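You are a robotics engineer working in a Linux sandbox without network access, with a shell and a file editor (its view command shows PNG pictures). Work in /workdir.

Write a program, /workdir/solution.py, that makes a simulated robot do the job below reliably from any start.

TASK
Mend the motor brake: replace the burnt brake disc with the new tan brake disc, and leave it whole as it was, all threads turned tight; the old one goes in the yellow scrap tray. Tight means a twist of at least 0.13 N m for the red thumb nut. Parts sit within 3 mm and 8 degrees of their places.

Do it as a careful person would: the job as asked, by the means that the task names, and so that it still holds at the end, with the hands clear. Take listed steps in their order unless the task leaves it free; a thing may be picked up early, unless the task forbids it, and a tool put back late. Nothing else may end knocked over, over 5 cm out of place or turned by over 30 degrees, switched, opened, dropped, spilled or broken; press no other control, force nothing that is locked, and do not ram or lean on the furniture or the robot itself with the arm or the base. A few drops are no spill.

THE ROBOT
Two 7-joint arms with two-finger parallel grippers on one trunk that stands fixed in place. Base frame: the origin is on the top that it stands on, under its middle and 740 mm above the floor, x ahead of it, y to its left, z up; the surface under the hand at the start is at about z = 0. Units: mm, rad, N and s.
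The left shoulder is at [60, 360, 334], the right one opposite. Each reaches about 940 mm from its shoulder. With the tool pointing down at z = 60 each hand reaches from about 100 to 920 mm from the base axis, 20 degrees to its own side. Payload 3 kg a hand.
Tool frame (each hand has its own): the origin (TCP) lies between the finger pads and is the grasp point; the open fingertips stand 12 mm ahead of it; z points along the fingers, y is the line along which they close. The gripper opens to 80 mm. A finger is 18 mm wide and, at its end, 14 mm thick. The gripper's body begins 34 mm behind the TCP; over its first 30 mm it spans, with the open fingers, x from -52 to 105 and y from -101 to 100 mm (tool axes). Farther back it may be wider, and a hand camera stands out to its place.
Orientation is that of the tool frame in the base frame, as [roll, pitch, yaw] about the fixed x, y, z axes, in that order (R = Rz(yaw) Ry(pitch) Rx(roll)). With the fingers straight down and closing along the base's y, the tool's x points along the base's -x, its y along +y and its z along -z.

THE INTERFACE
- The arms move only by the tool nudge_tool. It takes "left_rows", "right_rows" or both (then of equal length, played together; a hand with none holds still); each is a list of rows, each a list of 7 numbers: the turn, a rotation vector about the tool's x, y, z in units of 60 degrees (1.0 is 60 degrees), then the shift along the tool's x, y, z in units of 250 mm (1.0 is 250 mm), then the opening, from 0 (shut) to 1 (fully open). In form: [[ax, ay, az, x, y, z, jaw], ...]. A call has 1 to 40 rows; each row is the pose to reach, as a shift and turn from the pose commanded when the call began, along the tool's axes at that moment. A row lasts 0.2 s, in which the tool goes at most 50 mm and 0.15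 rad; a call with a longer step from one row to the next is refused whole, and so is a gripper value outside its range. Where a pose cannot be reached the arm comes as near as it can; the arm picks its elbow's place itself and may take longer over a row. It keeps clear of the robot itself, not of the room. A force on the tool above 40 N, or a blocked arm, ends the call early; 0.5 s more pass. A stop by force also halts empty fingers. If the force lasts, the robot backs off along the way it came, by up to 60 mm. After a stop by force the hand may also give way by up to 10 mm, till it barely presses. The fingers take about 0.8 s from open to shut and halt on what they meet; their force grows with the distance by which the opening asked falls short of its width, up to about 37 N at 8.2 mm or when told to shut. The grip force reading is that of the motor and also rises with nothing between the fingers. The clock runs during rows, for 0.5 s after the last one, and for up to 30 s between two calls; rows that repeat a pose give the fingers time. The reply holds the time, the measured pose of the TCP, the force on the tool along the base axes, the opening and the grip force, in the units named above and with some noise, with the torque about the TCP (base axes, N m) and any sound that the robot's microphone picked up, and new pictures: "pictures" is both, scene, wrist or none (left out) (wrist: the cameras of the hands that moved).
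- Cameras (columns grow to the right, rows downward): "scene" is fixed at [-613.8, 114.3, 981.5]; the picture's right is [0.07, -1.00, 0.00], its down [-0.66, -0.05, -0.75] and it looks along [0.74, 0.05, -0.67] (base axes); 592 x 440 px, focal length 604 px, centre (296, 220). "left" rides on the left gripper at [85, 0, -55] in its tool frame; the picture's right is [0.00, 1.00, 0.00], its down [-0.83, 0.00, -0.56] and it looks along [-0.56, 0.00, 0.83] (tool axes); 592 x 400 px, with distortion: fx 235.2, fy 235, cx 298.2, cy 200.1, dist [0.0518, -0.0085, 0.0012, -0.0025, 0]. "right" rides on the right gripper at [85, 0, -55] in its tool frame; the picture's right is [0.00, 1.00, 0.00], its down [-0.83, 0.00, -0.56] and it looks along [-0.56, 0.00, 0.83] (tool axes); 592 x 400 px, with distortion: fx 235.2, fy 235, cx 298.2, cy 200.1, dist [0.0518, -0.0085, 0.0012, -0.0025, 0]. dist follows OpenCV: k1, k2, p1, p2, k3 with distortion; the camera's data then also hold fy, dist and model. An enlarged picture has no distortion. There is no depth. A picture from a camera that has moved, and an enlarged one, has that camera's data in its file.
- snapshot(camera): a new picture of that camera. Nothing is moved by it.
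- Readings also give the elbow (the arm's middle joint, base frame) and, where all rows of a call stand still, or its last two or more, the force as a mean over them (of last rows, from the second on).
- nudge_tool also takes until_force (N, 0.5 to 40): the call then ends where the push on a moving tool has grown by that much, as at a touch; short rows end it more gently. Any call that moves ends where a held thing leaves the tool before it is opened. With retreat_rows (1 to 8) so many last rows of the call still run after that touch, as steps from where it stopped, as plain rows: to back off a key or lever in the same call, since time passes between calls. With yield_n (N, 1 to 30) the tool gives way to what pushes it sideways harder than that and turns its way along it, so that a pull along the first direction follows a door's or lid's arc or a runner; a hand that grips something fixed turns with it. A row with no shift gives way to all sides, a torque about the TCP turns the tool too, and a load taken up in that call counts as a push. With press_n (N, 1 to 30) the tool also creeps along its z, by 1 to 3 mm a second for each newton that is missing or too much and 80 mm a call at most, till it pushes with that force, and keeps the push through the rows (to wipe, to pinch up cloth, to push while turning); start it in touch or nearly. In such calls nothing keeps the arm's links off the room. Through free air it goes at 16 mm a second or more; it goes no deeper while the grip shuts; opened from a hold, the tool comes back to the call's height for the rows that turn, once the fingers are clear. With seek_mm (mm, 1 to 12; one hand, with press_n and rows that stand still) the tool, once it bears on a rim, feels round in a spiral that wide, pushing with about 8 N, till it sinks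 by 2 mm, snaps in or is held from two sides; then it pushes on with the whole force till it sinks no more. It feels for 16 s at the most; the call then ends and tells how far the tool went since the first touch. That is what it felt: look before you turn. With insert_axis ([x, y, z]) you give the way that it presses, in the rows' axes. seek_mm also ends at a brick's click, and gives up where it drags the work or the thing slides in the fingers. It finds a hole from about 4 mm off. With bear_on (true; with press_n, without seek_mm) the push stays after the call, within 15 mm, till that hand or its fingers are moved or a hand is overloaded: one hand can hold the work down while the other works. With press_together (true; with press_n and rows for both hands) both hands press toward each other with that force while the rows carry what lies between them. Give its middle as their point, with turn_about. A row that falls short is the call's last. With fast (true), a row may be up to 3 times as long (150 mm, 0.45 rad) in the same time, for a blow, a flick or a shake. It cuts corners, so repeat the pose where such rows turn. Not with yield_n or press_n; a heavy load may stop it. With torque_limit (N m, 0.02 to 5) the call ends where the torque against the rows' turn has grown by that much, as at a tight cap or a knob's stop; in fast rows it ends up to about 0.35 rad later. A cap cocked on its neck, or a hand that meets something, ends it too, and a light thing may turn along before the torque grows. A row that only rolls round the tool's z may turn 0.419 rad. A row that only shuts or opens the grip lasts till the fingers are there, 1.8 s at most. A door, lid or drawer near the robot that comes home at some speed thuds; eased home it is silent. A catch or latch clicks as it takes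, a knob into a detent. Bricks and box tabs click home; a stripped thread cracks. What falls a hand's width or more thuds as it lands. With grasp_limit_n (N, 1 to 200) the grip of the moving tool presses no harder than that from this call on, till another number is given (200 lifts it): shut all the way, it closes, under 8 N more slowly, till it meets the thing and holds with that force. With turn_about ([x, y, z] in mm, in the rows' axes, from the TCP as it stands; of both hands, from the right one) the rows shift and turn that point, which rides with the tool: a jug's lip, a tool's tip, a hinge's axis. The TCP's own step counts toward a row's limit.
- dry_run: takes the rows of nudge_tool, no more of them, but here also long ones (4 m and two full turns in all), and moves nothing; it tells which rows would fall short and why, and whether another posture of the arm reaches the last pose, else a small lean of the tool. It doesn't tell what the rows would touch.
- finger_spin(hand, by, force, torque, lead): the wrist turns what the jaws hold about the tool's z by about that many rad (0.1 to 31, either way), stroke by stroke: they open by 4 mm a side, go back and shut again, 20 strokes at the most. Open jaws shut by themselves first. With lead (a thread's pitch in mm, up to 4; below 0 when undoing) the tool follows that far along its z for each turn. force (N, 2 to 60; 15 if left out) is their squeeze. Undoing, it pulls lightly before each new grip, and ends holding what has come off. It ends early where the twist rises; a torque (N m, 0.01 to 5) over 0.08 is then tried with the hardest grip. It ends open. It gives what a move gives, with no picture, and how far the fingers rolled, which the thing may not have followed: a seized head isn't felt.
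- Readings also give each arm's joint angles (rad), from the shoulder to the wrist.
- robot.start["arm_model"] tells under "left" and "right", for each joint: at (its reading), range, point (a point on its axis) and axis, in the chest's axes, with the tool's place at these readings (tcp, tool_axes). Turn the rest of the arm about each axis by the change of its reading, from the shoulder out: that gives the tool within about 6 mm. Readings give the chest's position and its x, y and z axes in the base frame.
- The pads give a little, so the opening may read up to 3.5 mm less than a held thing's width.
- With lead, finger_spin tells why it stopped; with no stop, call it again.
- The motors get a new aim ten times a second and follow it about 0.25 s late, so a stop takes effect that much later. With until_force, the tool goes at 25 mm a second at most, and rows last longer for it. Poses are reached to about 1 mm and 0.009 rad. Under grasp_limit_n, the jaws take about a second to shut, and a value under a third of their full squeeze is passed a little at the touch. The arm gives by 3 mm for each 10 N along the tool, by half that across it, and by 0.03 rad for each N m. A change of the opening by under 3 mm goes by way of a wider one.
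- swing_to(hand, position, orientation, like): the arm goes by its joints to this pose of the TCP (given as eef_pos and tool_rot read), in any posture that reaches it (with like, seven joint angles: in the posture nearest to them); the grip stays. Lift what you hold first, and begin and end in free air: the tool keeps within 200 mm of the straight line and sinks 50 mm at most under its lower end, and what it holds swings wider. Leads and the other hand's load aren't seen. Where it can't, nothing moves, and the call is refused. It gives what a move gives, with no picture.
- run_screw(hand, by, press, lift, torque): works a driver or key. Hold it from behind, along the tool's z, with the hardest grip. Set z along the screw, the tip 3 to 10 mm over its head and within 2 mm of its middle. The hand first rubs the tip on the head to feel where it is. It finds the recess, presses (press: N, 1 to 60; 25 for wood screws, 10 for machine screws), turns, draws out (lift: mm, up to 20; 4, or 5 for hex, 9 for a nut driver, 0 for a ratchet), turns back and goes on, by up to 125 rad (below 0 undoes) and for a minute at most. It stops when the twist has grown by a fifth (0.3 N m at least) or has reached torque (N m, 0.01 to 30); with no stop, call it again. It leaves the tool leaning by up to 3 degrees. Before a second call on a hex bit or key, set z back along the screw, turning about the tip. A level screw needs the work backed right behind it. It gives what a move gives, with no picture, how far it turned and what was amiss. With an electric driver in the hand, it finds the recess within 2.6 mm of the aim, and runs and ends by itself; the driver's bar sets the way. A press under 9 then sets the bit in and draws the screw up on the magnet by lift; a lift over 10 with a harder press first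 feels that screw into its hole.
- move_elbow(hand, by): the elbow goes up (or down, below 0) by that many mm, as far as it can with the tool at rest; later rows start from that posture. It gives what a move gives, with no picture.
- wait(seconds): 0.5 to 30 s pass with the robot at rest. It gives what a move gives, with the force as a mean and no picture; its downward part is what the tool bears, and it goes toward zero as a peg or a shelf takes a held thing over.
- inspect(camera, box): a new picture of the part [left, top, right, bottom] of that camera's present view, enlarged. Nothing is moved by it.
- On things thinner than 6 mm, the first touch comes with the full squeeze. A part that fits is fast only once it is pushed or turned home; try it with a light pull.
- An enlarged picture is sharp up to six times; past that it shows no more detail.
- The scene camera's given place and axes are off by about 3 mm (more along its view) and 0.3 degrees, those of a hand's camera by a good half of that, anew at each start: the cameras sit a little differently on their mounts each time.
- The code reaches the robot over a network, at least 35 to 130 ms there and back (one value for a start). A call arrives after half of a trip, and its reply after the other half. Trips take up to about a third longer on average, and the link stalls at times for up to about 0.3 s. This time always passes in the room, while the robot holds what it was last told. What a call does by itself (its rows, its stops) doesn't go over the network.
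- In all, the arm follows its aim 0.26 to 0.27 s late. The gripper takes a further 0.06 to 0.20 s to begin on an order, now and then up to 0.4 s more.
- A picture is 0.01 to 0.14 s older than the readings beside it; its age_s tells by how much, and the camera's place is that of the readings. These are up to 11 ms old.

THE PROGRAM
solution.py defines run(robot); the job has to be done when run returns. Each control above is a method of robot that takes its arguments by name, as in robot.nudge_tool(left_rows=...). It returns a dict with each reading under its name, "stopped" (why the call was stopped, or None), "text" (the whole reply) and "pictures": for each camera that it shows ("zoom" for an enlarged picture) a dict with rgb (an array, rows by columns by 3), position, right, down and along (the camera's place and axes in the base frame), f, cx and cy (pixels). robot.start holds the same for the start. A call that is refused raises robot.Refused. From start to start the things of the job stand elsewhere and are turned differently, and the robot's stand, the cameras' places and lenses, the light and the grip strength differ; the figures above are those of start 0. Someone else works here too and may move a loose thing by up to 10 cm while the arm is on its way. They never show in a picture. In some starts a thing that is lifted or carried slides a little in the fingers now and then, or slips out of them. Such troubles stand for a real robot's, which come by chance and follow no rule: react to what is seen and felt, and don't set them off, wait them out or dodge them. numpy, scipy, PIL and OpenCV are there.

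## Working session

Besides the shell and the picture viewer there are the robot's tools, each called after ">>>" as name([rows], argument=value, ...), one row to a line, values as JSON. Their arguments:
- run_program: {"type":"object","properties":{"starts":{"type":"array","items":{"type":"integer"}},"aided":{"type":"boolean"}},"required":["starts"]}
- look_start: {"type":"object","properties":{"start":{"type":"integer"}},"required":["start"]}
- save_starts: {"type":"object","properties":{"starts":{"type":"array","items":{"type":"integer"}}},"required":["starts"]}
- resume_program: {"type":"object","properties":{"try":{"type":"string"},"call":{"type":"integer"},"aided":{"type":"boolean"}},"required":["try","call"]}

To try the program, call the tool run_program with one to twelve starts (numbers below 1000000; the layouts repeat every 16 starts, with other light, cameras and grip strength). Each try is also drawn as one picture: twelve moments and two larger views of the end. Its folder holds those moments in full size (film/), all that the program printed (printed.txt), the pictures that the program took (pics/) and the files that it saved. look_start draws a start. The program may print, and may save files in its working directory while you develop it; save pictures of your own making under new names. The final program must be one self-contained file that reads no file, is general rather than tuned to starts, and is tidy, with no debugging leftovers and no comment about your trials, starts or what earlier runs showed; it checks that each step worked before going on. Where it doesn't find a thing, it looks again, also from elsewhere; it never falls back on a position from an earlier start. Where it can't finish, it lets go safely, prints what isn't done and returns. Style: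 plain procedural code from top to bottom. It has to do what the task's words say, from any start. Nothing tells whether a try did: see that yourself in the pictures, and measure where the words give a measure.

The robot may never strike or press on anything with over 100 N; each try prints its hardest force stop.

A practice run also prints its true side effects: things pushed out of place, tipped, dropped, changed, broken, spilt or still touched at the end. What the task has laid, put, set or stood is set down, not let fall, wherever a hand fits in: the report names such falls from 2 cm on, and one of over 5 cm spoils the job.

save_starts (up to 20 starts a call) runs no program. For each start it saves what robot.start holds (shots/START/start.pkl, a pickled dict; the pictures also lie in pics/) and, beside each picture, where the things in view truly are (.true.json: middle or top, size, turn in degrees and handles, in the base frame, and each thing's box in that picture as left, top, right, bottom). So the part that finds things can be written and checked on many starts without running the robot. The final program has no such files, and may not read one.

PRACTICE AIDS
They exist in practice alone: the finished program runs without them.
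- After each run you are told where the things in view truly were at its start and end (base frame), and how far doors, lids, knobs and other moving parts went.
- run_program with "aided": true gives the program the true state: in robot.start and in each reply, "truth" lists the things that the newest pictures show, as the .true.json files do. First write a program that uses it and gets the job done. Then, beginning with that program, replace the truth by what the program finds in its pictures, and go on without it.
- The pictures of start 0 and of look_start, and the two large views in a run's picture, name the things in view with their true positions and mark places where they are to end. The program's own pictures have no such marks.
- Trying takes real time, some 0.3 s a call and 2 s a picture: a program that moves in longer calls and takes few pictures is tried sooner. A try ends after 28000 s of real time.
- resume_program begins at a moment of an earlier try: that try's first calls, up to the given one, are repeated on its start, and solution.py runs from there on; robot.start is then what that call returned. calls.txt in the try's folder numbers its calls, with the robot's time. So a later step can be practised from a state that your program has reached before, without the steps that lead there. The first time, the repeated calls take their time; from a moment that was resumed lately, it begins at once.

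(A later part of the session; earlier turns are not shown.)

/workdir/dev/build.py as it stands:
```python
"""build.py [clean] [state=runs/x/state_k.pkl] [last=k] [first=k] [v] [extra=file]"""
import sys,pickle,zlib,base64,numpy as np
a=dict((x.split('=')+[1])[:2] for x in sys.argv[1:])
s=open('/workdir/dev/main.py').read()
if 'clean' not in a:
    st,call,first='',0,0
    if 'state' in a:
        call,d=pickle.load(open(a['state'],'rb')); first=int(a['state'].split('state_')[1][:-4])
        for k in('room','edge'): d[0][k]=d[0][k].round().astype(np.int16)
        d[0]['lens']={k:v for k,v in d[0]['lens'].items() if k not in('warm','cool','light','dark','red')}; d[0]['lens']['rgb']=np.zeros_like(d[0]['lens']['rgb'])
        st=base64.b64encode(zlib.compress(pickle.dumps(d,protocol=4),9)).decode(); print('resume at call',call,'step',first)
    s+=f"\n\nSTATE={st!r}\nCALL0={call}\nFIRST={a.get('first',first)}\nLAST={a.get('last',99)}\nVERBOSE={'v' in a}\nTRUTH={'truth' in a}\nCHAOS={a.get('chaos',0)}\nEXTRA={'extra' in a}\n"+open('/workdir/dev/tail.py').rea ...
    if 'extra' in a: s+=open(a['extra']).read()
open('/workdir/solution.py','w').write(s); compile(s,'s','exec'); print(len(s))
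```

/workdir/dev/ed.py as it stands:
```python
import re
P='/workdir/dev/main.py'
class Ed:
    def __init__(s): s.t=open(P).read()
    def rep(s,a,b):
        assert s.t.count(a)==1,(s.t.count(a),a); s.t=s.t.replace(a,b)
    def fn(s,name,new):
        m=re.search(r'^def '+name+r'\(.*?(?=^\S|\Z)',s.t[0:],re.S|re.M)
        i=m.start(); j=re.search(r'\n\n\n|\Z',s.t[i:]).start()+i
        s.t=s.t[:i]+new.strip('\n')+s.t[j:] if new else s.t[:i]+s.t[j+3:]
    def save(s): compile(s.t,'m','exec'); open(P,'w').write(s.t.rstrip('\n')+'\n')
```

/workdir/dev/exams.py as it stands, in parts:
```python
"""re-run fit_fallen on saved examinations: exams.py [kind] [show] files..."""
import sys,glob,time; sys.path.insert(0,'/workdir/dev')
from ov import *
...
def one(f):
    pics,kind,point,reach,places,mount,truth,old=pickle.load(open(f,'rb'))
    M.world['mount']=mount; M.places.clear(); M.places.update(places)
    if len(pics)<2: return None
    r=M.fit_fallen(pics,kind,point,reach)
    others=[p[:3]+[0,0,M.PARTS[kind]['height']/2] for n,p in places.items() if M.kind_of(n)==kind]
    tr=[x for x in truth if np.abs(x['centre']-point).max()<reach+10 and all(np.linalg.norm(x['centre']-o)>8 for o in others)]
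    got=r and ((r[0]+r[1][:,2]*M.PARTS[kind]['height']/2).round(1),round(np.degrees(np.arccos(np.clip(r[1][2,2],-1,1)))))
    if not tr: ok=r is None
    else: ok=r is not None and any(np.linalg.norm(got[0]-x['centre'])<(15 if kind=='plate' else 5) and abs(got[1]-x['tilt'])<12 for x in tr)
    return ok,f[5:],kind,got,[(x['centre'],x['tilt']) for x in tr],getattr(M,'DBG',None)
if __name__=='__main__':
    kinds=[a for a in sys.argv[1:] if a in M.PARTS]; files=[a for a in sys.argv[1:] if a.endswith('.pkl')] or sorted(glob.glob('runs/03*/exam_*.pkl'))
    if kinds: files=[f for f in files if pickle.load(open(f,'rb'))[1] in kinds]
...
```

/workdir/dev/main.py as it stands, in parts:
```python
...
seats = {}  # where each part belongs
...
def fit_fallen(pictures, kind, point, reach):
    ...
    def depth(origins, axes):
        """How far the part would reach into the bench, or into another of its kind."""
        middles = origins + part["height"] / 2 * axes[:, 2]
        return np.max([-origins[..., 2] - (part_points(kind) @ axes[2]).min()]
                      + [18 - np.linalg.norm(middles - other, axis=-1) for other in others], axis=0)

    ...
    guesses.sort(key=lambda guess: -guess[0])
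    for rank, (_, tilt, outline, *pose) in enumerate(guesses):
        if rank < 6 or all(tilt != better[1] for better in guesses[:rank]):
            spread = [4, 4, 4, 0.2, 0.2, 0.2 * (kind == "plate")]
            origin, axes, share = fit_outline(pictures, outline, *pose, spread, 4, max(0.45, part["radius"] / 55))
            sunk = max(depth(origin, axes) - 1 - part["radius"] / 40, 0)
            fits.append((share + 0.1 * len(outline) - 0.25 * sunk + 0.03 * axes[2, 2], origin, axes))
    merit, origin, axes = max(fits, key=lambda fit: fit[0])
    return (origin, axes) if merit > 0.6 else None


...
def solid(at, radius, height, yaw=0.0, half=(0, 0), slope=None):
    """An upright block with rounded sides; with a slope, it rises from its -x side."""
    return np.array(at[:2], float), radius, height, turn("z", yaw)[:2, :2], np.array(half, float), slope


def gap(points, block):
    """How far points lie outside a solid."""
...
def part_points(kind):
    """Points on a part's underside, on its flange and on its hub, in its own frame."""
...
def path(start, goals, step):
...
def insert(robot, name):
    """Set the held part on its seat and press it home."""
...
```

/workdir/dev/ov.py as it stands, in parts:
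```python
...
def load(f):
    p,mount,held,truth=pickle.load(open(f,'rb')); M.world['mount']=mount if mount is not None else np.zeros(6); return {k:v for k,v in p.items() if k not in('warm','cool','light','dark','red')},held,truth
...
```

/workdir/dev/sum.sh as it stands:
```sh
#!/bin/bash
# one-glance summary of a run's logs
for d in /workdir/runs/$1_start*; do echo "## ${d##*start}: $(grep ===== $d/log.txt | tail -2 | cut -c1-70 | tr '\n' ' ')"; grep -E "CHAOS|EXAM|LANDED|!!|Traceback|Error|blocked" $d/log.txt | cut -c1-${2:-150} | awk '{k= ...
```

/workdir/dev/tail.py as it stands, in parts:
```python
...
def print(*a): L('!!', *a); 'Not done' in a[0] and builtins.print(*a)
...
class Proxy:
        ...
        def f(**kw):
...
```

```bash
cd /workdir; python3 - <<'E'
import sys; sys.path.insert(0,'dev')
from ed import Ed
e=Ed()
e.rep('''    if share < 0.6:
        return None
''','''    if share < (0.85 if kind == "nut" else 0.6):
        return None
''')
e.save()
E
sleep 280; cat /tmp/ex.txt | grep -v "180)\] None$" ; grep "nut" /tmp/ex.txt
```

```text
False 031_start0/exam_0045.pkl cover (array([298. , 185.1,  53.5]), 13) [] None
False 031_start0/exam_0074.pkl cover (array([294.4, 186.7,  75.3]), 19) [] None
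False 031_start0/exam_0089.pkl cover (array([294.8, 189. ,  56.8]), 2) [] None
False 031_start0/exam_0122.pkl cover (array([294.4, 188.5,  54. ]), 3) [] None
False 031_start0/exam_0167.pkl cover (array([294.9, 189.1,  56.9]), 1) [] None
False 031_start0/exam_0201.pkl cover (array([294.7, 188.7,  55.9]), 2) [] None
False 031_start0/exam_0230.pkl cover (array([301. , 190.4,  83.5]), 22) [] None
False 031_start0/exam_0244.pkl cover (array([295.4, 189.4,  61.4]), 15) [] None
False 031_start0/exam_0277.pkl cover (array([295.1, 188.8,  57.4]), 2) [] None
False 031_start0/exam_0307.pkl cover (array([294.4, 186.6,  75.1]), 19) [] None
False 031_start0/exam_0321.pkl cover (array([294.5, 188.9,  56.1]), 2) [] None
False 031_start10/exam_0042.pkl cover (array([223. , 115.7,  66.1]), 15) [] None
False 031_start10/exam_0099.pkl cover (array([223.5, 115.4,  66.1]), 16) [] None
False 031_start10/exam_0146.pkl cover (array([223.3, 115.5,  66.3]), 16) [] None
False 031_start5/exam_0044.pkl cover (array([226.4,  91.2,  57.8]), 8) [] None
False 031_start5/exam_0100.pkl cover (array([226. ,  91.7,  57.3]), 5) [] None
False 031_start5/exam_0146.pkl cover (array([226.1,  91.5,  57.6]), 5) [] None
False 031_start5/exam_0203.pkl cover (array([226.2,  91.6,  57.6]), 5) [] None
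False 031_start5/exam_0249.pkl cover (array([225.9,  91.2,  57.7]), 7) [] None
False 031_start5/exam_0306.pkl cover (array([226.1,  91.4,  57.2]), 4) [] None
False 031_start5/exam_0352.pkl cover (array([226. ,  91.4,  57.4]), 5) [] None
False 031_start5/exam_0409.pkl cover (array([226.3,  91.4,  57.3]), 6) [] None
False 031_start7/exam_0040.pkl cover (array([296.4, 185.1,  63.4]), 14) [] None
False 031_start7/exam_0097.pkl cover (array([294.9, 186.8,  49.3]), 2) [] None
False 031_start7/exam_0131.pkl cover (array([296.3, 185.7,  63.4]), 14) [] None
False 031_start7/exam_0189.pkl cover (array([294.8, 186.8,  49.6]), 2) [] None
False 031_start7/exam_0224.pkl cover (array([294.4, 187. ,  48.8]), 3) [] None
False 031_start7/exam_0282.pkl cover (array([294.8, 186.9,  49.3]), 2) [] None
False 031_start7/exam_0316.pkl cover (array([296.1, 185.2,  64.1]), 14) [] None
False 031_start7/exam_0372.pkl cover (array([296.5, 185.3,  63.3]), 14) [] None
False 032_start12/exam_0161.pkl nut (array([235.6,  88.6, 100.2]), 44) [([236.0, 88.0, 103.0], 132)] None
False 032_start14/exam_0040.pkl cover (array([225.3, 118.6,  62.1]), 15) [] None
False 032_start5/exam_0057.pkl cover (array([226. ,  91.5,  58. ]), 6) [] None
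False 032_start5/exam_0113.pkl cover (array([226.1,  91.7,  57.7]), 6) [] None
False 032_start5/exam_0169.pkl cover (array([226.2,  91.3,  57.7]), 7) [] None
False 032_start5/exam_0224.pkl cover (array([226. ,  91.9,  57.4]), 5) [] None
117 of 187
False 032_start12/exam_0161.pkl nut (array([235.6,  88.6, 100.2]), 44) [([236.0, 88.0, 103.0], 132)] None
```

```bash
cd /workdir; cat > /tmp/d2.py <<'E'
import sys,glob,re; sys.path.insert(0,'/workdir/dev')
import exams; from ov import *
import inspect
src=inspect.getsource(M.fit_fallen).replace("    return (origin, axes) if merit > 0.6","    globals()['DBG']=round(float(merit),2)\n    return (origin, axes) if merit > 0.0")
exec(src,M.__dict__)
from multiprocessing import Pool
files=sorted(glob.glob('runs/03*/exam_*.pkl'))
with Pool(2) as p: rs=[r for r in p.map(exams.one,files) if r]
for k in M.PARTS:
    print(k,'good',sorted(r[5] for r in rs if r[2]==k and r[0] and r[3]),'\n   bad',sorted(r[5] for r in rs if r[2]==k and not r[0] and not r[4]),'\n   wrong',sorted(r[5] for r in rs if r[2]==k and not r[0] and r[4]))
E
python3 /tmp/d2.py
```

```text
cover good [0.75, 0.79, 0.85, 0.87, 0.87, 0.88, 0.88, 0.88, 0.88, 0.89, 0.89, 0.92, 0.95, 0.97, 0.97, 0.99, 1.15, 1.22, 1.23] 
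   bad [0.45, 0.47, 0.47, 0.48, 0.49, 0.49, 0.49, 0.49, 0.54, 0.55, 0.55, 0.56, 0.57, 0.57, 0.58, 0.58, 0.58, 0.59, 0.59, 0.59, 0.59, 0.6, 0.6, 0.6, 0.6, 0.61, 0.61, 0.61, 0.61, 0.61, 0.61, 0.61, 0.62, 0.62, 0.62, 0.62, 0.62, 0.62, 0.62, 0.62, 0.63, 0.63, 0.63, 0.64, 0.68, 0.68, 0.68, 0.68, 0.69, 0.69, 0.69, 0.69, 0.7, 0.7, 0.7, 0.71] 
   wrong [0.48, 0.49, 0.5, 0.5, 0.5, 0.5, 0.51, 0.52, 0.52, 0.53, 0.53, 0.53, 0.54, 0.54, 0.55, 0.55, 0.56, 0.56]
wheel good [0.9, 0.92, 0.93, 0.96, 0.96, 1.02, 1.06, 1.07, 1.12, 1.13, 1.13, 1.17, 1.17] 
   bad [0.46, 0.55] 
   wrong []
nut good [0.79, 0.85, 0.93, 0.98, 1.0, 1.04, 1.07, 1.09, 1.09, 1.09, 1.1, 1.1, 1.1, 1.12, 1.13, 1.13, 1.13, 1.13, 1.14] 
   bad [0.24, 0.3, 0.43, 0.43, 0.43, 0.44, 0.48, 0.49, 0.49, 0.5, 0.51, 0.53, 0.53, 0.53, 0.53, 0.54, 0.54, 0.54, 0.56] 
   wrong [0.94]
plate good [1.0, 1.07, 1.13, 1.13] 
   bad [0.37, 0.44] 
   wrong [0.84, 0.86, 0.86, 0.86, 1.04, 1.04, 1.05, 1.05, 1.06, 1.06, 1.07, 1.07, 1.08, 1.08, 1.09, 1.1]
disc good [0.77, 0.78, 1.07, 1.1, 1.12, 1.16, 1.23, 1.23, 1.23] 
   bad [] 
   wrong []
burnt good [0.8, 0.9, 0.92, 0.94, 0.97, 1.02, 1.05] 
   bad [0.29, 0.38] 
   wrong []
```

```bash
cd /workdir; python3 - <<'E'
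import sys; sys.path.insert(0,'dev')
from ed import Ed
e=Ed()
e.rep('''        """How far the part would reach into the bench, or into another of its kind."""
        middles = origins + part["height"] / 2 * axes[:, 2]
        return np.max([-origins[..., 2] - (part_points(kind) @ axes[2]).min()]
''','''        """How far the part would reach into the bench, the brake's body or another of its kind."""
        middles = origins + part["height"] / 2 * axes[:, 2]
        return np.max([-origins[..., 2] - (part_points(kind) @ axes[2]).min(), -gap(origins, solid(seats["cover"], 55, 66))]
''')
e.rep('if merit > 0.6 else','if merit > 0.68 else')
e.save()
s=open('dev/exams.py').read()
s=s.replace("    if len(pics)<2","    M.seats['cover']=pickle.load(open(f.rsplit('/',1)[0]+'/state_2.pkl','rb'))[1][3]['cover']\n    if len(pics)<2"); open('dev/exams.py','w').write(s)
E
python3 dev/exams.py cover | grep -v "180)\] None$"; python3 dev/build.py
```

```text
75 of 93
68378
```

>>> run_program(starts=[32,33,34,35,36,37,38,39,41,42,43,47], aided=true)

```text
start 32: the program ran to its end; ended at 1124 s after 574 calls; force stops 0; side effects: none; picture: runs/033_start32/film.png
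truly, at the start (base frame, mm): tan brake disc middle [360.0, 115.0, 10.0], turned -164.0 degrees; brake cover middle [293.0, 187.0, 112.0], turned -135.0 degrees; brk scrap top [202.0, -4.0, 4.0], turned -135.0 degrees; leaflet middle [612.0, 23.0, 133.0], turned -130.0 degrees
truly, at the end (base frame, mm): tan brake disc middle [293.0, 188.0, 87.0], turned 44.0 degrees; brake cover middle [293.0, 187.0, 112.0], turned -135.0 degrees; yellow scrap tray middle [202.0, -4.0, 15.0], turned -135.0 degrees; wing nut middle [356.0, -16.0, 10.0], turned -147.0 degrees; leaflet middle [612.0, 23.0, 133.0], turned -130.0 degrees

start 33: the program ran to its end; ended at 805 s after 585 calls; force stops 0; side effects: none; picture: runs/033_start33/film.png
truly, at the start (base frame, mm): tan brake disc middle [112.0, 230.0, 10.0], turned -65.0 degrees; brake cover middle [223.0, 117.0, 112.0], turned -135.0 degrees; brk scrap top [131.0, -74.0, 4.0], turned -135.0 degrees; leaflet middle [653.0, 84.0, 133.0], turned -142.0 degrees; wing nut middle [285.0, -87.0, 10.0], turned -147.0 degrees
truly, at the end (base frame, mm): tan brake disc middle [375.0, -82.0, 10.0], turned -124.0 degrees; pressure plate middle [316.0, 284.0, 9.0], turned -102.0 degrees; red thumb nut middle [357.0, 71.0, 7.0], turned -83.0 degrees; red thumb nut middle [358.0, 144.0, 7.0], turned -30.0 degrees; red thumb nut middle [242.0, -19.0, 7.0], turned 118.0 degrees; code wheel middle [314.0, -8.0, 9.0], turned -97.0 degrees; brake cover middle [501.0, 232.0, 40.0], turned -133.0 degrees; burnt brake disc middle [135.0, -72.0, 14.0], turned -90.0 degrees; brk scrap top [131.0, -74.0, 4.0], turned -135.0 degrees; wing nut middle [285.0, -87.0, 10.0], turned -147.0 degrees; yellow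 scrap tray middle [131.0, -74.0, 15.0], turned -135.0 degrees; leaflet middle [653.0, 84.0, 133.0], turned -142.0 degrees
Not done: fit the new disc

start 34: the program ran to its end; ended at 1149 s after 536 calls; force stops 0; side effects: none; picture: runs/033_start34/film.png
truly, at the start (base frame, mm): tan brake disc middle [177.0, 133.0, 10.0], turned 14.0 degrees; brake cover middle [293.0, 187.0, 112.0], turned -135.0 degrees; brk scrap top [202.0, -4.0, 4.0], turned -135.0 degrees; leaflet middle [589.0, 151.0, 133.0], turned -129.0 degrees; wing nut middle [356.0, -16.0, 10.0], turned -147.0 degrees
truly, at the end (base frame, mm): brake cover middle [293.0, 187.0, 112.0], turned -135.0 degrees; burnt brake disc middle [201.0, -2.0, 14.0], turned -124.0 degrees; brk scrap top [202.0, -4.0, 4.0], turned -135.0 degrees; yellow scrap tray middle [202.0, -4.0, 15.0], turned -135.0 degrees; wing nut middle [356.0, -16.0, 10.0], turned -147.0 degrees; leaflet middle [589.0, 151.0, 133.0], turned -129.0 degrees

start 35: the program ran to its end; ended at 649 s after 293 calls; force stops 0; side effects: none; picture: runs/033_start35/film.png
truly, at the start (base frame, mm): tan brake disc middle [167.0, 204.0, 10.0], turned 75.0 degrees; brake cover middle [223.0, 117.0, 112.0], turned -135.0 degrees; brk scrap top [131.0, -74.0, 4.0], turned -135.0 degrees; leaflet middle [523.0, 116.0, 133.0], turned -139.0 degrees
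truly, at the end (base frame, mm): tan brake disc middle [168.0, 203.0, 10.0], turned 75.0 degrees; pressure plate middle [403.0, -243.0, 9.0], turned -135.0 degrees; red thumb nut middle [285.0, 331.0, 7.0], turned -125.0 degrees; red thumb nut middle [98.0, 143.0, 7.0], turned -166.0 degrees; red thumb nut middle [322.0, 377.0, 7.0], turned 55.0 degrees; code wheel middle [269.0, 259.0, 9.0], turned -145.0 degrees; brake cover middle [423.0, 288.0, 40.0], turned -137.0 degrees; burnt brake disc middle [130.0, -72.0, 14.0], turned -89.0 degrees; brk scrap top [131.0, -74.0, 4.0], turned -135.0 degrees; yellow scrap tray middle [131.0, -74.0, 15.0], turned -135.0 degrees; leaflet middle [523.0, 116.0, 133.0], turned -139.0 degrees
Not done: fit the new disc

start 36: the program ran to its end; ended at 1124 s after 639 calls; force stops 0; side effects: none; picture: runs/033_start36/film.png
truly, at the start (base frame, mm): tan brake disc middle [288.0, 318.0, 10.0], turned 154.0 degrees; brake cover middle [293.0, 187.0, 112.0], turned -135.0 degrees; brk scrap top [88.0, 135.0, 4.0], turned 87.0 degrees; leaflet middle [705.0, 84.0, 133.0], turned -138.0 degrees
truly, at the end (base frame, mm): brake cover middle [293.0, 187.0, 112.0], turned -135.0 degrees; burnt brake disc middle [89.0, 143.0, 14.0], turned -105.0 degrees; brk scrap top [88.0, 135.0, 4.0], turned 87.0 degrees; yellow scrap tray middle [88.0, 135.0, 15.0], turned 87.0 degrees; wing nut middle [356.0, -16.0, 10.0], turned -147.0 degrees

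start 37: the program ran to its end; ended at 1158 s after 584 calls; force stops 0; side effects: none; picture: runs/033_start37/film.png
truly, at the start (base frame, mm): tan brake disc middle [341.0, -14.0, 10.0], turned 106.0 degrees; brake cover middle [225.0, 90.0, 112.0], turned -90.0 degrees; brk scrap top [120.0, -109.0, 4.0], turned 92.0 degrees; leaflet middle [516.0, 367.0, 133.0], turned -78.0 degrees
truly, at the end (base frame, mm): tan brake disc middle [225.0, 90.0, 87.0], turned 90.0 degrees; brake cover middle [225.0, 90.0, 112.0], turned -90.0 degrees; burnt brake disc middle [119.0, -113.0, 14.0], turned -57.0 degrees; brk scrap top [120.0, -109.0, 4.0], turned 92.0 degrees; wing nut middle [413.0, -10.0, 10.0], turned -102.0 degrees; yellow scrap tray middle [120.0, -109.0, 15.0], turned 92.0 degrees; leaflet middle [516.0, 367.0, 133.0], turned -78.0 degrees

start 38: the program ran to its end; ended at 1190 s after 605 calls; force stops 0; side effects: none; picture: runs/033_start38/film.png
truly, at the start (base frame, mm): tan brake disc middle [372.0, 241.0, 10.0], turned -140.0 degrees; brake cover middle [293.0, 187.0, 112.0], turned -135.0 degrees; brk scrap top [93.0, 137.0, 4.0], turned 160.0 degrees; leaflet middle [635.0, 96.0, 133.0], turned -141.0 degrees; wing nut middle [356.0, -16.0, 10.0], turned -147.0 degrees
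truly, at the end (base frame, mm): tan brake disc middle [294.0, 187.0, 87.0], turned -44.0 degrees; brake cover middle [293.0, 187.0, 112.0], turned -135.0 degrees; burnt brake disc middle [98.0, 139.0, 14.0], turned -91.0 degrees; brk scrap top [93.0, 137.0, 4.0], turned 160.0 degrees; yellow scrap tray middle [93.0, 137.0, 15.0], turned 160.0 degrees; wing nut middle [356.0, -16.0, 10.0], turned -147.0 degrees; leaflet middle [635.0, 96.0, 133.0], turned -141.0 degrees

start 39: the program ran to its end; ended at 1158 s after 555 calls; force stops 0; side effects: none; picture: runs/033_start39/film.png
truly, at the start (base frame, mm): tan brake disc middle [112.0, 202.0, 10.0], turned -87.0 degrees; brake cover middle [293.0, 187.0, 112.0], turned -135.0 degrees; brk scrap top [202.0, -4.0, 4.0], turned -135.0 degrees; leaflet middle [724.0, 210.0, 133.0], turned -124.0 degrees; wing nut middle [356.0, -16.0, 10.0], turned -147.0 degrees
truly, at the end (base frame, mm): brake cover middle [293.0, 187.0, 112.0], turned -135.0 degrees; burnt brake disc middle [207.0, -2.0, 14.0], turned -124.0 degrees; brk scrap top [202.0, -4.0, 4.0], turned -135.0 degrees; yellow scrap tray middle [202.0, -4.0, 15.0], turned -135.0 degrees; wing nut middle [356.0, -16.0, 10.0], turned -147.0 degrees

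start 41: the program ran to its end; ended at 1178 s after 579 calls; force stops 0; side effects: none; picture: runs/033_start41/film.png
truly, at the start (base frame, mm): tan brake disc middle [363.0, 128.0, 10.0], turned -64.0 degrees; brake cover middle [223.0, 117.0, 112.0], turned -135.0 degrees; brk scrap top [131.0, -74.0, 4.0], turned -135.0 degrees; leaflet middle [581.0, -57.0, 133.0], turned -135.0 degrees
truly, at the end (base frame, mm): tan brake disc middle [223.0, 117.0, 87.0], turned -45.0 degrees; brake cover middle [223.0, 117.0, 112.0], turned -138.0 degrees; burnt brake disc middle [128.0, -73.0, 14.0], turned -89.0 degrees; brk scrap top [131.0, -74.0, 4.0], turned -135.0 degrees; yellow scrap tray middle [131.0, -74.0, 15.0], turned -135.0 degrees; leaflet middle [581.0, -57.0, 133.0], turned -135.0 degrees

start 42: the program ran to its end; ended at 1148 s after 549 calls; force stops 0; side effects: none; picture: runs/033_start42/film.png
truly, at the start (base frame, mm): tan brake disc middle [74.0, 201.0, 10.0], turned 17.0 degrees; brake cover middle [223.0, 117.0, 112.0], turned -135.0 degrees; brk scrap top [131.0, -74.0, 4.0], turned -135.0 degrees; leaflet middle [560.0, -37.0, 133.0], turned -138.0 degrees
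truly, at the end (base frame, mm): brake cover middle [223.0, 117.0, 112.0], turned -136.0 degrees; burnt brake disc middle [131.0, -75.0, 14.0], turned -89.0 degrees; brk scrap top [131.0, -74.0, 4.0], turned -135.0 degrees; wing nut middle [285.0, -87.0, 10.0], turned -147.0 degrees; yellow scrap tray middle [131.0, -74.0, 15.0], turned -135.0 degrees; leaflet middle [560.0, -37.0, 133.0], turned -138.0 degrees

start 43: the program ran to its end; ended at 1117 s after 531 calls; force stops 1, the hardest at 40 N; side effects: none; picture: runs/033_start43/film.png
truly, at the start (base frame, mm): tan brake disc middle [98.0, 140.0, 10.0], turned 27.0 degrees; brake cover middle [223.0, 117.0, 112.0], turned -135.0 degrees; brk scrap top [164.0, -28.0, 4.0], turned 140.0 degrees; leaflet middle [600.0, 63.0, 133.0], turned -142.0 degrees
truly, at the end (base frame, mm): brake cover middle [223.0, 117.0, 112.0], turned -135.0 degrees; burnt brake disc middle [162.0, -27.0, 13.0], turned -118.0 degrees; brk scrap top [164.0, -28.0, 4.0], turned 140.0 degrees; yellow scrap tray middle [164.0, -28.0, 15.0], turned 140.0 degrees; wing nut middle [285.0, -87.0, 10.0], turned -147.0 degrees; leaflet middle [600.0, 63.0, 133.0], turned -142.0 degrees

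start 47: the program ran to its end; ended at 1304 s after 754 calls; force stops 0; side effects: none; picture: runs/033_start47/film.png
truly, at the start (base frame, mm): tan brake disc middle [167.0, 199.0, 10.0], turned -157.0 degrees; brake cover middle [223.0, 117.0, 112.0], turned -135.0 degrees; leaflet middle [621.0, 229.0, 133.0], turned -145.0 degrees; wing nut middle [285.0, -87.0, 10.0], turned -147.0 degrees
truly, at the end (base frame, mm): brake cover middle [223.0, 117.0, 112.0], turned -137.0 degrees; yellow scrap tray middle [131.0, -74.0, 15.0], turned -135.0 degrees; wing nut middle [285.0, -87.0, 10.0], turned -147.0 degrees; leaflet middle [621.0, 229.0, 133.0], turned -145.0 degrees
```

```bash
cd /workdir; dev/sum.sh 033 200 14; echo; grep -A40 "===== 11" runs/033_start35/log.txt | cut -c1-220 | head -30; grep -B3 -A3 "force" runs/033_start43/log.txt | grep -v touch | cut -c1-220 | head -20
```

```text
## 32:  555 1095.5 ===== 20 refit the cover real 1726 wall 228  574 1124.3 ===== end real 1763 wall 228 
 245 470.1 EXAM burnt [203. -2. 14.] 25 3 -> (([201.9, -1.6, 13.6]), 2) true [([203.0, -2.0, 14.0], 0)] 10s
 262 494.4 EXAM disc [358. 114. 10.] 25 3 -> (([358.4, 114.8, 9.8]), 1) true [([360.0, 115.0, 10.0], 0)] 4s
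## 33:  234 469.8 ===== 11 fit the new disc real 793 wall 262  585 805.5 ===== end real 1298 wall 230 
 234 469.8 EXAM burnt [135. -71. 14.] 25 3 -> (([135.5, -71.4, 13.9]), 1) true [([135.0, -72.0, 14.0], 0)] 10s
 393 559.7 !! fit the new disc: the disc cannot be taken upright
 416 582.5 EXAM disc [401. -43. 10.] 25 3 -> None true [] 3s
 430 600.3 EXAM disc [ 393. -108. 10.] 25 3 -> (([ 391.9, -107.6, 9.8]), 0) true [([392.0, -108.0, 10.0], 0)] 4s
 467 652.7 !! fit the new disc: the disc cannot be taken upright
 583 803.6 !! Not done: fit the new disc
## 34:  516 1115.1 ===== 20 refit the cover real 1778 wall 267  536 1149.0 ===== end real 1821 wall 267 
 247 502.6 EXAM burnt [201. -2. 13.] 25 3 -> (([201. , -1.8, 13.4]), 1) true [([201.0, -2.0, 14.0], 0)] 4s
## 35:  248 566.4 ===== 11 fit the new disc real 1005 wall 167  293 649.3 ===== end real 1160 wall 167 
 248 566.4 EXAM burnt [131. -73. 14.] 25 3 -> (([130.2, -72.9, 14. ]), 1) true [([130.0, -72.0, 14.0], 0)] 3s
 283 601.3 EXAM disc [168. 204. 10.] 25 3 -> (([166.4, 203.7, 9.5]), 0) true [([167.0, 204.0, 10.0], 0)] 3s
 288 613.5 !! fit the new disc: the hand cannot get there
 288 613.5 !! Not done: fit the new disc
## 36:  619 1092.4 ===== 20 refit the cover real 1809 wall 219  639 1123.8 ===== end real 1847 wall 219 
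 243 477.5 EXAM burnt [ 89. 143. 13.] 25 3 -> (([ 88.7, 143.7, 13.5]), 2) true [([89.0, 143.0, 14.0], 0)] 7s
 374 570.1 EXAM plate [475. 134. 8.] 25 3 -> (([475. , 133.9, 9.6]), 0) true [([486.0, 127.0, 9.0], 0)] 3s
## 37:  564 1124.8 ===== 20 refit the cover real 1749 wall 125  584 1158.1 ===== end real 1792 wall 125 
 246 488.6 EXAM burnt [ 119. -114. 13.] 25 3 -> (([ 118. , -114.2, 13. ]), 1) true [([119.0, -113.0, 14.0], 0)] 8s
 319 581.5 EXAM plate [341. 241. 8.] 25 3 -> (([341. , 240.2, 10.2]), 0) true [([353.0, 238.0, 9.0], 0)] 3s
## 38:  584 1154.8 ===== 20 refit the cover real 1745 wall 203  605 1190.2 ===== end real 1782 wall 203 
 260 489.5 EXAM burnt [ 98. 138. 13.] 25 3 -> (([ 98.9, 138. , 13.6]), 2) true [([98.0, 139.0, 14.0], 0)] 4s
 276 513.7 EXAM disc [375. 241. 10.] 25 3 -> (([372.4, 240.3, 9.4]), 0) true [([372.0, 241.0, 10.0], 0)] 4s
 392 773.7 LANDED nut 2 [([328.0, 153.0, 98.0], 55.0, 0), ([456.0, 232.0, 7.0], -131.0, 0), ([358.0, 314.0, 7.0], 154.0, 0)]
 392 773.7 !! refit nut 2: the nut 2 slipped out of the fingers
 407 791.1 EXAM nut [458. 230. 7.] 25 3 -> (([456.6, 230.7, 7.3]), 1) true [([456.0, 232.0, 7.0], 0)] 4s
## 39:  535 1124.9 ===== 20 refit the cover real 1737 wall 231  555 1158.2 ===== end real 1775 wall 231 
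 246 484.1 EXAM burnt [207. -3. 13.] 25 3 -> (([206.4, -2.4, 13.4]), 1) true [([207.0, -2.0, 14.0], 0)] 4s
 281 542.3 EXAM plate [485. 188. 8.] 25 3 -> (([484.7, 187.2, 9.7]), 2) true [([487.0, 175.0, 9.0], 0)] 4s
## 41:  559 1144.6 ===== 20 refit the cover real 1721 wall 195  579 1177.9 ===== end real 1759 wall 195 
 240 479.7 EXAM burnt [128. -72. 13.] 25 3 -> (([127.5, -72.2, 13.3]), 1) true [([128.0, -73.0, 14.0], 0)] 4s
 265 527.3 !! refit the pressure plate: the hand met something over the plate
 279 543.4 EXAM plate [366. -3. 8.] 25 3 -> None true [([325.0, 11.0, 9.0], 0)] 3s
 293 560.9 EXAM plate [315. 23. 8.] 25 3 -> (([316.1, 20.8, 9.6]), 0) true [([325.0, 11.0, 9.0], 0)] 3s
 309 582.7 EXAM plate [316. 21. 8.] 25 3 -> (([316.1, 20.7, 10.2]), 0) true [([325.0, 11.0, 9.0], 0)] 3s
## 42:  529 1114.0 ===== 20 refit the cover real 1691 wall 213  549 1147.6 ===== end real 1729 wall 213 
 241 489.4 EXAM burnt [131. -75. 14.] 25 3 -> (([130.6, -74.9, 13.9]), 1) true [([131.0, -75.0, 14.0], 0)] 4s
 267 539.8 !! refit the pressure plate: the fingers did not close on the plate
 282 558.2 EXAM plate [443. 105. 8.] 25 3 -> (([441.8, 106. , 10. ]), 0) true [([453.0, 109.0, 9.0], 0)] 5s
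## 43:  511 1085.3 ===== 20 refit the cover real 1690 wall 241  531 1116.6 ===== end real 1727 wall 241 
 239 484.7 EXAM burnt [163. -26. 13.] 25 3 -> (([162.2, -25.9, 13.9]), 2) true [([162.0, -27.0, 13.0], 0)] 3s
## 47:  734 1271.0 ===== 20 refit the cover real 1975 wall 91  754 1304.4 ===== end real 2010 wall 91 
 203 456.0 LANDED plate [([231.0, 108.0, 95.0], -134.0, 0)]
 203 456.0 !! take off the pressure plate: the plate slipped out of the fingers
 213 466.7 > 10 {} stopped in row 10 the arm was blocked (forearm on something [144.7, -12.0, 194.3] F [0.0, 0.6, 0.2] T -0.01 [] w 80.1
 214 470.9 > 10 {} stopped in row 1 the arm was blocked (forearm on something o [144.9, -12.5, 193.9] F [0.0, 0.6, 0.1] T 0.0 [] w 80.1
 214 473.0 !! take off the pressure plate: the hand met something on its way
 216 473.7 > 3 {} stopped in row 3 the arm was blocked (forearm on something o [143.8, -12.8, 220.0] F [-0.5, 0.3, 0.5] T 0.0 [] w 80.1
 231 489.6 EXAM plate [222. 116. 99.] 66 3 -> (([222.3, 115.7, 94.9]), 1) true [([231.0, 108.0, 95.0], 0)] 3s
 287 538.2 EXAM plate [340. 258. 8.] 25 3 -> (([339.9, 258.9, 9.5]), 0) true [([350.0, 252.0, 9.0], 0)] 3s
 325 585.2 EXAM burnt [136. -77. 13.] 25 3 -> (([134.3, -77.8, 13.8]), 0) true [([135.0, -77.0, 14.0], 0)] 3s
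 392 632.4 EXAM disc [168. 198. 10.] 25 3 -> (([166.3, 198.2, 9.9]), 0) true [([167.0, 199.0, 10.0], 0)] 4s

 248 566.4 ===== 11 fit the new disc real 1005 wall 167
 250 570.4 dry row 15, 16, 17, 18, 19, 20 (row 15: the arm would meet the other arm; short by 33.0 mm and 
 251 570.4 dry row 23, 24, 25, 26, 27, 28 (row 23: the arm would meet the other arm; short by 33.0 mm and 
 252 570.4 dry row 13, 14, 15, 16, 17, 18 (row 13: the arm would meet the other arm; short by 37.0 mm and 
 253 570.4 dry row 21, 22, 23, 24, 25, 26 (row 21: the arm would meet the other arm; short by 33.0 mm and 
 254 570.4 dry row 13, 14, 15, 16, 17 (row 13: the arm would meet the other arm; short by 10.0 mm and 0.05
 255 570.4 dry row 21, 22, 23, 24, 25 (row 21: the arm would meet the other arm; short by 10.0 mm and 0.0 
 256 570.4 dry row 12, 13, 14, 15, 16, 17, 18 (row 12: the arm would meet the other arm; short by 4.0 mm a
 257 570.4 dry row 21, 22, 23, 24, 25, 26 (row 21: the arm would meet the other arm; short by 32.0 mm and 
 258 570.4 dry row 12, 13, 14, 15, 16, 17 (row 12: the arm would meet the other arm; short by 29.0 mm and 
 259 570.4 dry row 19, 20, 21, 22, 23, 24, 25 (row 19: the arm would meet the other arm; short by 4.0 mm a
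 260 570.4 dry row 14, 15, 16, 17, 18, 19 (row 14: the arm would meet the other arm; short by 36.0 mm and 
 261 570.4 dry row 22, 23, 24, 25, 26, 27 (row 22: the arm would meet the other arm; short by 32.0 mm and 
 262 570.4 dry row 14, 15, 16, 17, 18, 19, 20, 21 (row 14: the arm would meet the other arm; short by 9.0 
 263 570.4 dry row 22, 23, 24, 25, 26, 27, 28, 29 (row 22: the arm would meet the other arm; short by 9.0 
 266 579.6 approach (([167.33, 205.56, 22.42, 1.73, 0.18]), 'q', ([ 1.5, 0.5, -0.1, 2. , -0. , 0.8, -0.3]), '')
 268 580.8 dry row 2, 3, 4, 5, 6, 7, 8, 9, 10, 11, 12 (row 2: the arm would meet the other arm; short by 9
 272 587.3 approach (([210.61, 241.22, 182.05, 0.71, 0.4 ]), 'q', ([ 1.4, 0.6, -0.2, 1.6, 0.3, 1.3, 0.4]), '')
 274 587.3 dry row 2, 3, 4, 5, 6, 7, 8, 9, 10, 11, 12, 13, 14, 15, 16, 17, 18, 19, 20, 21, 22, 23 (row 2: 
 278 595.7 approach (([218.19, 204.87, 183.89, 3.15, -0.2 ]), 'q', ([ 1.3, 0.3, -0. , 2. , 0.3, 0.9, -2.1]), '')
 282 601.3 approach (([135.2 , 165.43, 183.89, 0.88, -0.2 ]), 'q', ([ 1.7, 0.1, -0.3, 2.4, -0.2, 0.4, 0.7]), '')
 283 601.3 EXAM disc [168. 204. 10.] 25 3 -> (([166.4, 203.7, 9.5]), 0) true [([167.0, 204.0, 10.0], 0)] 3s
 283 601.3 square_turn -14.902197
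 286 608.6 approach (([166.29, 204.71, 22.42, 1.73, 0.18]), 'q', ([ 1.6, 0.5, -0.2, 2. , 0. , 0.8, -0.3]), '')
 288 613.5 grasp ('disc', ([-2.5 , 0. , 22.21]), (0.18), 25.1, 46.4, [-0.4, -0.2, 0.5])
 288 613.5 !! fit the new disc: the hand cannot get there
 288 613.5 !! fit the new disc: the hand cannot get there
 288 613.5 !! fit the new disc: the hand cannot get there
 288 613.5 !! fit the new disc: the hand cannot get there
 288 613.5 !! fit the new disc: the hand cannot get there
 21 28.7 grasp ('cover', ([-0.09, -0. , 71.8 ]), (0.0), 33.3, 40.1, [-2.0, -0.4, -0.1])
 23 28.7 > 10 {} {'heard': 'pop'} [399.6, 190.3, 211.9] F [-0.9, -0.2, -1.8] T -0.03 [] w 33.2
 24 33.7 approach (([502.01, 233.05, 71.8 , 1.36, 0. ]), 'q', ([ 0.8, 0.9, 0.2, 1.4, -0.2, 0.9, -0.3]), ('HELD', 'cover', ([-0.1, -0.7, -0.1]), 1, 33.2))
 26 37.6 lower (True_, (-0.09788362762570557))
 28 39.6 ===== 3 measure the brake real 71 wall 279
 32 44.6 approach (([198.85, 125.08, 215. , 2.84, 0. ]), 'q', ([ 0.6, 0.1, 0.7, 2.3, -0.1, 0.8, -1.5]), '')
--
 54 70.2 grasp ('wheel', ([-0.19, 0. , 15.79]), (0.0), 21.3, 40.1, [1.9, -2.1, 0.9])
 56 70.2 > 10 {} {'heard': 'pop'} [324.6, 97.9, 155.9] F [-0.4, 0.1, -0.8] T -0.05 [] w 21.3
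 57 75.2 approach (([375.9 , 89.1 , 15.8 , -0.79, 0. ]), 'q', ([ 0.8, 0.5, 0.2, 2.2, -0.2, 0.4, 1.9]), ('HELD', 'wheel', ([-0.3, 0.2, 0.2]), 0, 21.3))
 59 79.0 lower (True_, (-0.09544238929505866))
 61 81.0 ===== 5 take off nut 1 real 137 wall 279
 66 88.4 approach (([257.19, 83.03, 105.5 , 1.53, 0. ]), 'q', ([ 0.6, 0.2, 0.5, 2.4, -0.2, 0.5, -0.2]), '')
 97 181.5 comes_off (True, [0.1, -0.2, -0.1])
 98 182.3 grasp ('nut 1', ([ 0.79, -0. , 14. ]), (-0.01), 19.1, 39.1, [0.7, -0.6, -0.2])
 101 186.0 approach (([312.49, 8.51, 14. , 2.36, -0.01]), 'q', ([ 0.3, 0.4, 0.5, 2.5, -0.6, 0.3, -0.9]), ('HELD', 'nut 1', ([ 0.7, -0.2, -0.4]), 0, 19.1))
 103 189.8 lower (True_, (0.5002836988468449))
 105 192.0 ===== 6 take off nut 2 real 354 wall 255
 109 198.1 approach (([235.32, 165.03, 105.5 , 0.48, 0. ]), 'q', ([ 0.7, 0.4, 0.5, 2.2, -0.3, 0.7, 1. ]), '')
--
```

```bash
cd /workdir; grep -A400 "===== 11" runs/033_start33/log.txt | cut -c1-220 | awk '{k=$0; sub(/^ *[0-9]+ [0-9.]+ /,"",k); k=substr(k,1,7); if(k!=p || k!="dry row") print; p=k}' | head -60
```

```text
 234 469.8 ===== 11 fit the new disc real 793 wall 262
 236 474.7 dry row 15, 16, 20, 21, 22 (row 15: the arm would meet the other arm; short by 5.0 mm and 0.017
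 304 499.3 approach (([114.15, 231.52, 23.4 , 1.74, -0.36]), 'q', ([ 1.4, 0.5, 0.1, 2.2, 0.5, 0.1, -0.7]), '')
 305 499.3 fit_outline [112.64 230.6 0. ] [0. 0. 0.] 0.95
 305 499.3 square_turn 25.55423
 307 500.3 dry row 13, 14, 15 (row 13: the arm would meet the robot's body; short by 28.0 mm and 0.0 rad; 
 358 510.6 approach (([113. , 228.51, 23.4 , 1.74, -0.36]), 'q', ([ 1.4, 0.5, 0.1, 2.3, 0.5, 0.1, -0.7]), '')
 359 510.6 fit_outline [112.34 230.61 0. ] [ 0. 0. 25.55] 0.92
 359 510.6 square_turn 25.570045
 361 515.5 grasp ('disc', ([ 6.6 , -0. , 21.79]), (-0.37), 24.9, 41.3, [0.2, -0.3, 4.0])
 365 522.7 approach (([401.74, -47.12, 22.7 , 0.73, -0.37]), 'q', ([ 0.6, 0.4, 0.3, 2.7, 0.5, -0.3, -0.4]), ('HELD', 'disc', ([-0.4, -0.1, -0.5]), 0, 24.9))
 367 524.5 > 15 {'until_force': 3} stopped in row 8 touch was asked; the commanded pose now lie [401.6, -46.4, 22.9] F [-0.8, -0.2, 0.4] T 0.0 [] w 24.9
 367 526.6 lower (True_, (0.19987503609912238))
 372 531.8 approach (([401.24, -47.06, 23.63, 0.83, -0.42]), 'q', ([ 0.4, 0.3, 0.4, 2.7, 0.3, -0.3, -0.4]), '')
 373 531.8 fit_outline [402.68 -44.14 0. ] [ 0.  0. -32.59] 0.82
 373 531.8 square_turn -33.34027
 375 536.6 grasp ('disc', ([ 8.35, -0. , 21.68]), (-0.43), 25.2, 41.0, [-0.1, -0.3, -0.6])
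 377 537.7 approach (([402.08, -38. , 23.2 , 0.83, -0.43]), 'q', ([ 0.4, 0.4, 0.4, 2.7, 0.3, -0.4, -0.4]), ('HELD', 'disc', ([-0.5, -0.5, 0.5]), 0, 25.2))
 379 539.5 > 15 {'until_force': 3} stopped in row 8 touch was asked; the commanded pose now lie [402.8, -38.1, 23.1] F [-0.2, 0.1, 0.2] T 0.01 [] w 25.2
 379 541.7 lower (True_, (-0.098235650699948))
 384 546.5 approach (([402.22, -38.9 , 23.63, 0.84, -0.42]), 'q', ([ 0.4, 0.3, 0.4, 2.7, 0.3, -0.3, -0.4]), '')
 385 546.5 fit_outline [403.63 -35.87 0. ] [ 0.  0. -33.97] 0.65
 385 546.5 square_turn -33.72767
 386 546.5 > 15 {'until_force': 4} stopped in row 15 touch was asked; the commanded pose now li [401.7, -37.6, 22.9] F [-0.2, 0.0, 0.1] T 0.0 [] w 38.2
 387 551.9 grasp ('disc', ([ 7.07, -0. , 22.03]), (-0.42), 25.2, 41.0, [0.0, 0.7, 0.9])
 389 553.1 approach (([401.31, -38.84, 23. , 0.83, -0.42]), 'q', ([ 0.4, 0.4, 0.4, 2.7, 0.3, -0.4, -0.4]), ('HELD', 'disc', ([-0.6, -1.1, -0.5]), 0, 25.2))
 391 554.9 > 16 {'until_force': 3} stopped in row 8 touch was asked; the commanded pose now lie [401.0, -39.4, 23.0] F [-0.1, 0.1, 0.8] T -0.01 [] w 25.2
 391 557.2 lower (True_, (0.00012666035983244228))
 393 559.7 !! fit the new disc: the disc cannot be taken upright
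 398 566.4 approach (([401.05, -39.37, 23.63, 0.84, -0.42]), 'q', ([ 0.4, 0.3, 0.4, 2.7, 0.3, -0.3, -0.4]), '')
 399 566.4 fit_outline [401.44 -43.46 0. ] [ 0.  0. -34.18] 0.85
 399 566.4 square_turn -34.038292
 402 569.0 approach (([399.79, -45.27, 23.63, 0.83, -0.42]), 'q', ([ 0.4, 0.3, 0.4, 2.7, 0.3, -0.3, -0.4]), '')
 403 569.0 fit_outline [401.44 -43.46 0. ] [ 0.  0. -34.04] 0.0
 407 575.0 approach (([407.51, 12.84, 182.05, 1.46, 0.4 ]), 'q', ([ 0.1, 0.4, 0.9, 2.1, -0.5, 1.2, -0.2]), '')
 411 578.8 approach (([368.08, -81.63, 183.89, 0.85, -0.2 ]), 'q', ([-0.1, -0.3, 0.9, 2.8, 0.6, 0.4, -0.5]), '')
 415 581.2 elbow [-5.0, -258.5, 640.0] -> [32.2, -295.7, 652.1] tcp [-0.3 0. 0.2]
 415 582.5 approach (([352.22, -55.59, 183.89, 0.24, -0.2 ]), 'q', ([-0. , -0.2, 0.9, 2.8, 0.2, 0.4, 0.5]), '')
 416 582.5 EXAM disc [401. -43. 10.] 25 3 -> None true [] 3s
 421 591.6 approach (([375.39, -54.18, 182.05, 1.89, 0.4 ]), 'q', ([ 0.1, 0. , 0.7, 2.4, -0.5, 1. , -0.7]), '')
 424 594.3 approach (([ 400.16, -158.18, 183.89, 1.71, -0.2 ]), 'q', ([ 0.2, -0.2, 0.3, 2.8, 0.5, 0.6, -1.6]), '')
 429 599.0 elbow [-30.0, -288.9, 639.6] -> [7.4, -327.1, 653.7] tcp [-0.2 0.3 0.3]
 429 600.3 approach (([ 342.82, -115.16, 183.89, 0.14, -0.2 ]), 'q', ([ 0.3, -0.3, 0.6, 2.9, 0.1, 0.4, 0.5]), '')
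 430 600.3 EXAM disc [ 393. -108. 10.] 25 3 -> (([ 391.9, -107.6, 9.8]), 0) true [([392.0, -108.0, 10.0], 0)] 4s
 430 600.3 square_turn -33.85343
 434 608.4 approach (([ 390.91, -108.11, 22.42, 0.56, -0.18]), 'q', ([ 0.1, 0.2, 0.4, 2.7, -0.8, 0.1, 0.7]), '')
 435 608.4 fit_outline [ 392.36 -107.38 0. ] [ 0.  0. -33.85] 0.98
 435 608.4 square_turn -33.696217
 436 608.4 > 16 {'until_force': 4} stopped in row 16 touch was asked; the commanded pose now li [391.4, -107.7, 21.8] F [0.3, 0.6, 2.9] T -0.01 [] w 38.6
 437 613.7 grasp ('disc', ([ 2.77, -0. , 21.75]), (-0.18), 25.0, 41.1, [2.1, 0.1, 1.7])
 439 615.6 approach (([375.09, -82.66, 21.9 , 0.63, -0.18]), 'q', ([ 0.4, 0.3, 0.2, 2.6, -1.1, 0. , 1. ]), ('HELD', 'disc', ([-0.4, -0.8, 0.2]), 0, 25.0))
 441 617.5 > 16 {'until_force': 3} stopped in row 9 touch was asked; the commanded pose now lie [374.8, -83.7, 21.8] F [-0.2, -0.6, 0.7] T -0.03 [] w 25.0
 441 619.9 lower (True_, (-0.10030087155602985))
 446 624.2 approach (([374.79, -83.61, 22.42, 0.63, -0.18]), 'q', ([ 0.2, 0.2, 0.4, 2.7, -0.8, 0.1, 0.7]), '')
 447 624.2 fit_outline [375.29 -82.43 0. ] [ 0.  0. -29.75] 1.0
 447 624.2 square_turn -29.688051
 449 629.0 grasp ('disc', ([ 3.15, 0. , 22.49]), (-0.17), 25.4, 40.9, [0.3, 0.6, -0.3])
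 451 630.5 approach (([375.37, -82.45, 22.7 , 0.62, -0.17]), 'q', ([ 0.3, 0.3, 0.2, 2.6, -1. , 0. , 0.9]), ('HELD', 'disc', ([-0.5, -0.3, 0.1]), 0, 25.4))
 453 632.5 > 16 {'until_force': 3} stopped in row 9 touch was asked; the commanded pose now lie [375.5, -82.4, 22.4] F [0.6, -0.6, 1.9] T -0.04 [] w 25.4
 453 634.8 lower (True_, (-0.298450602985433))
```

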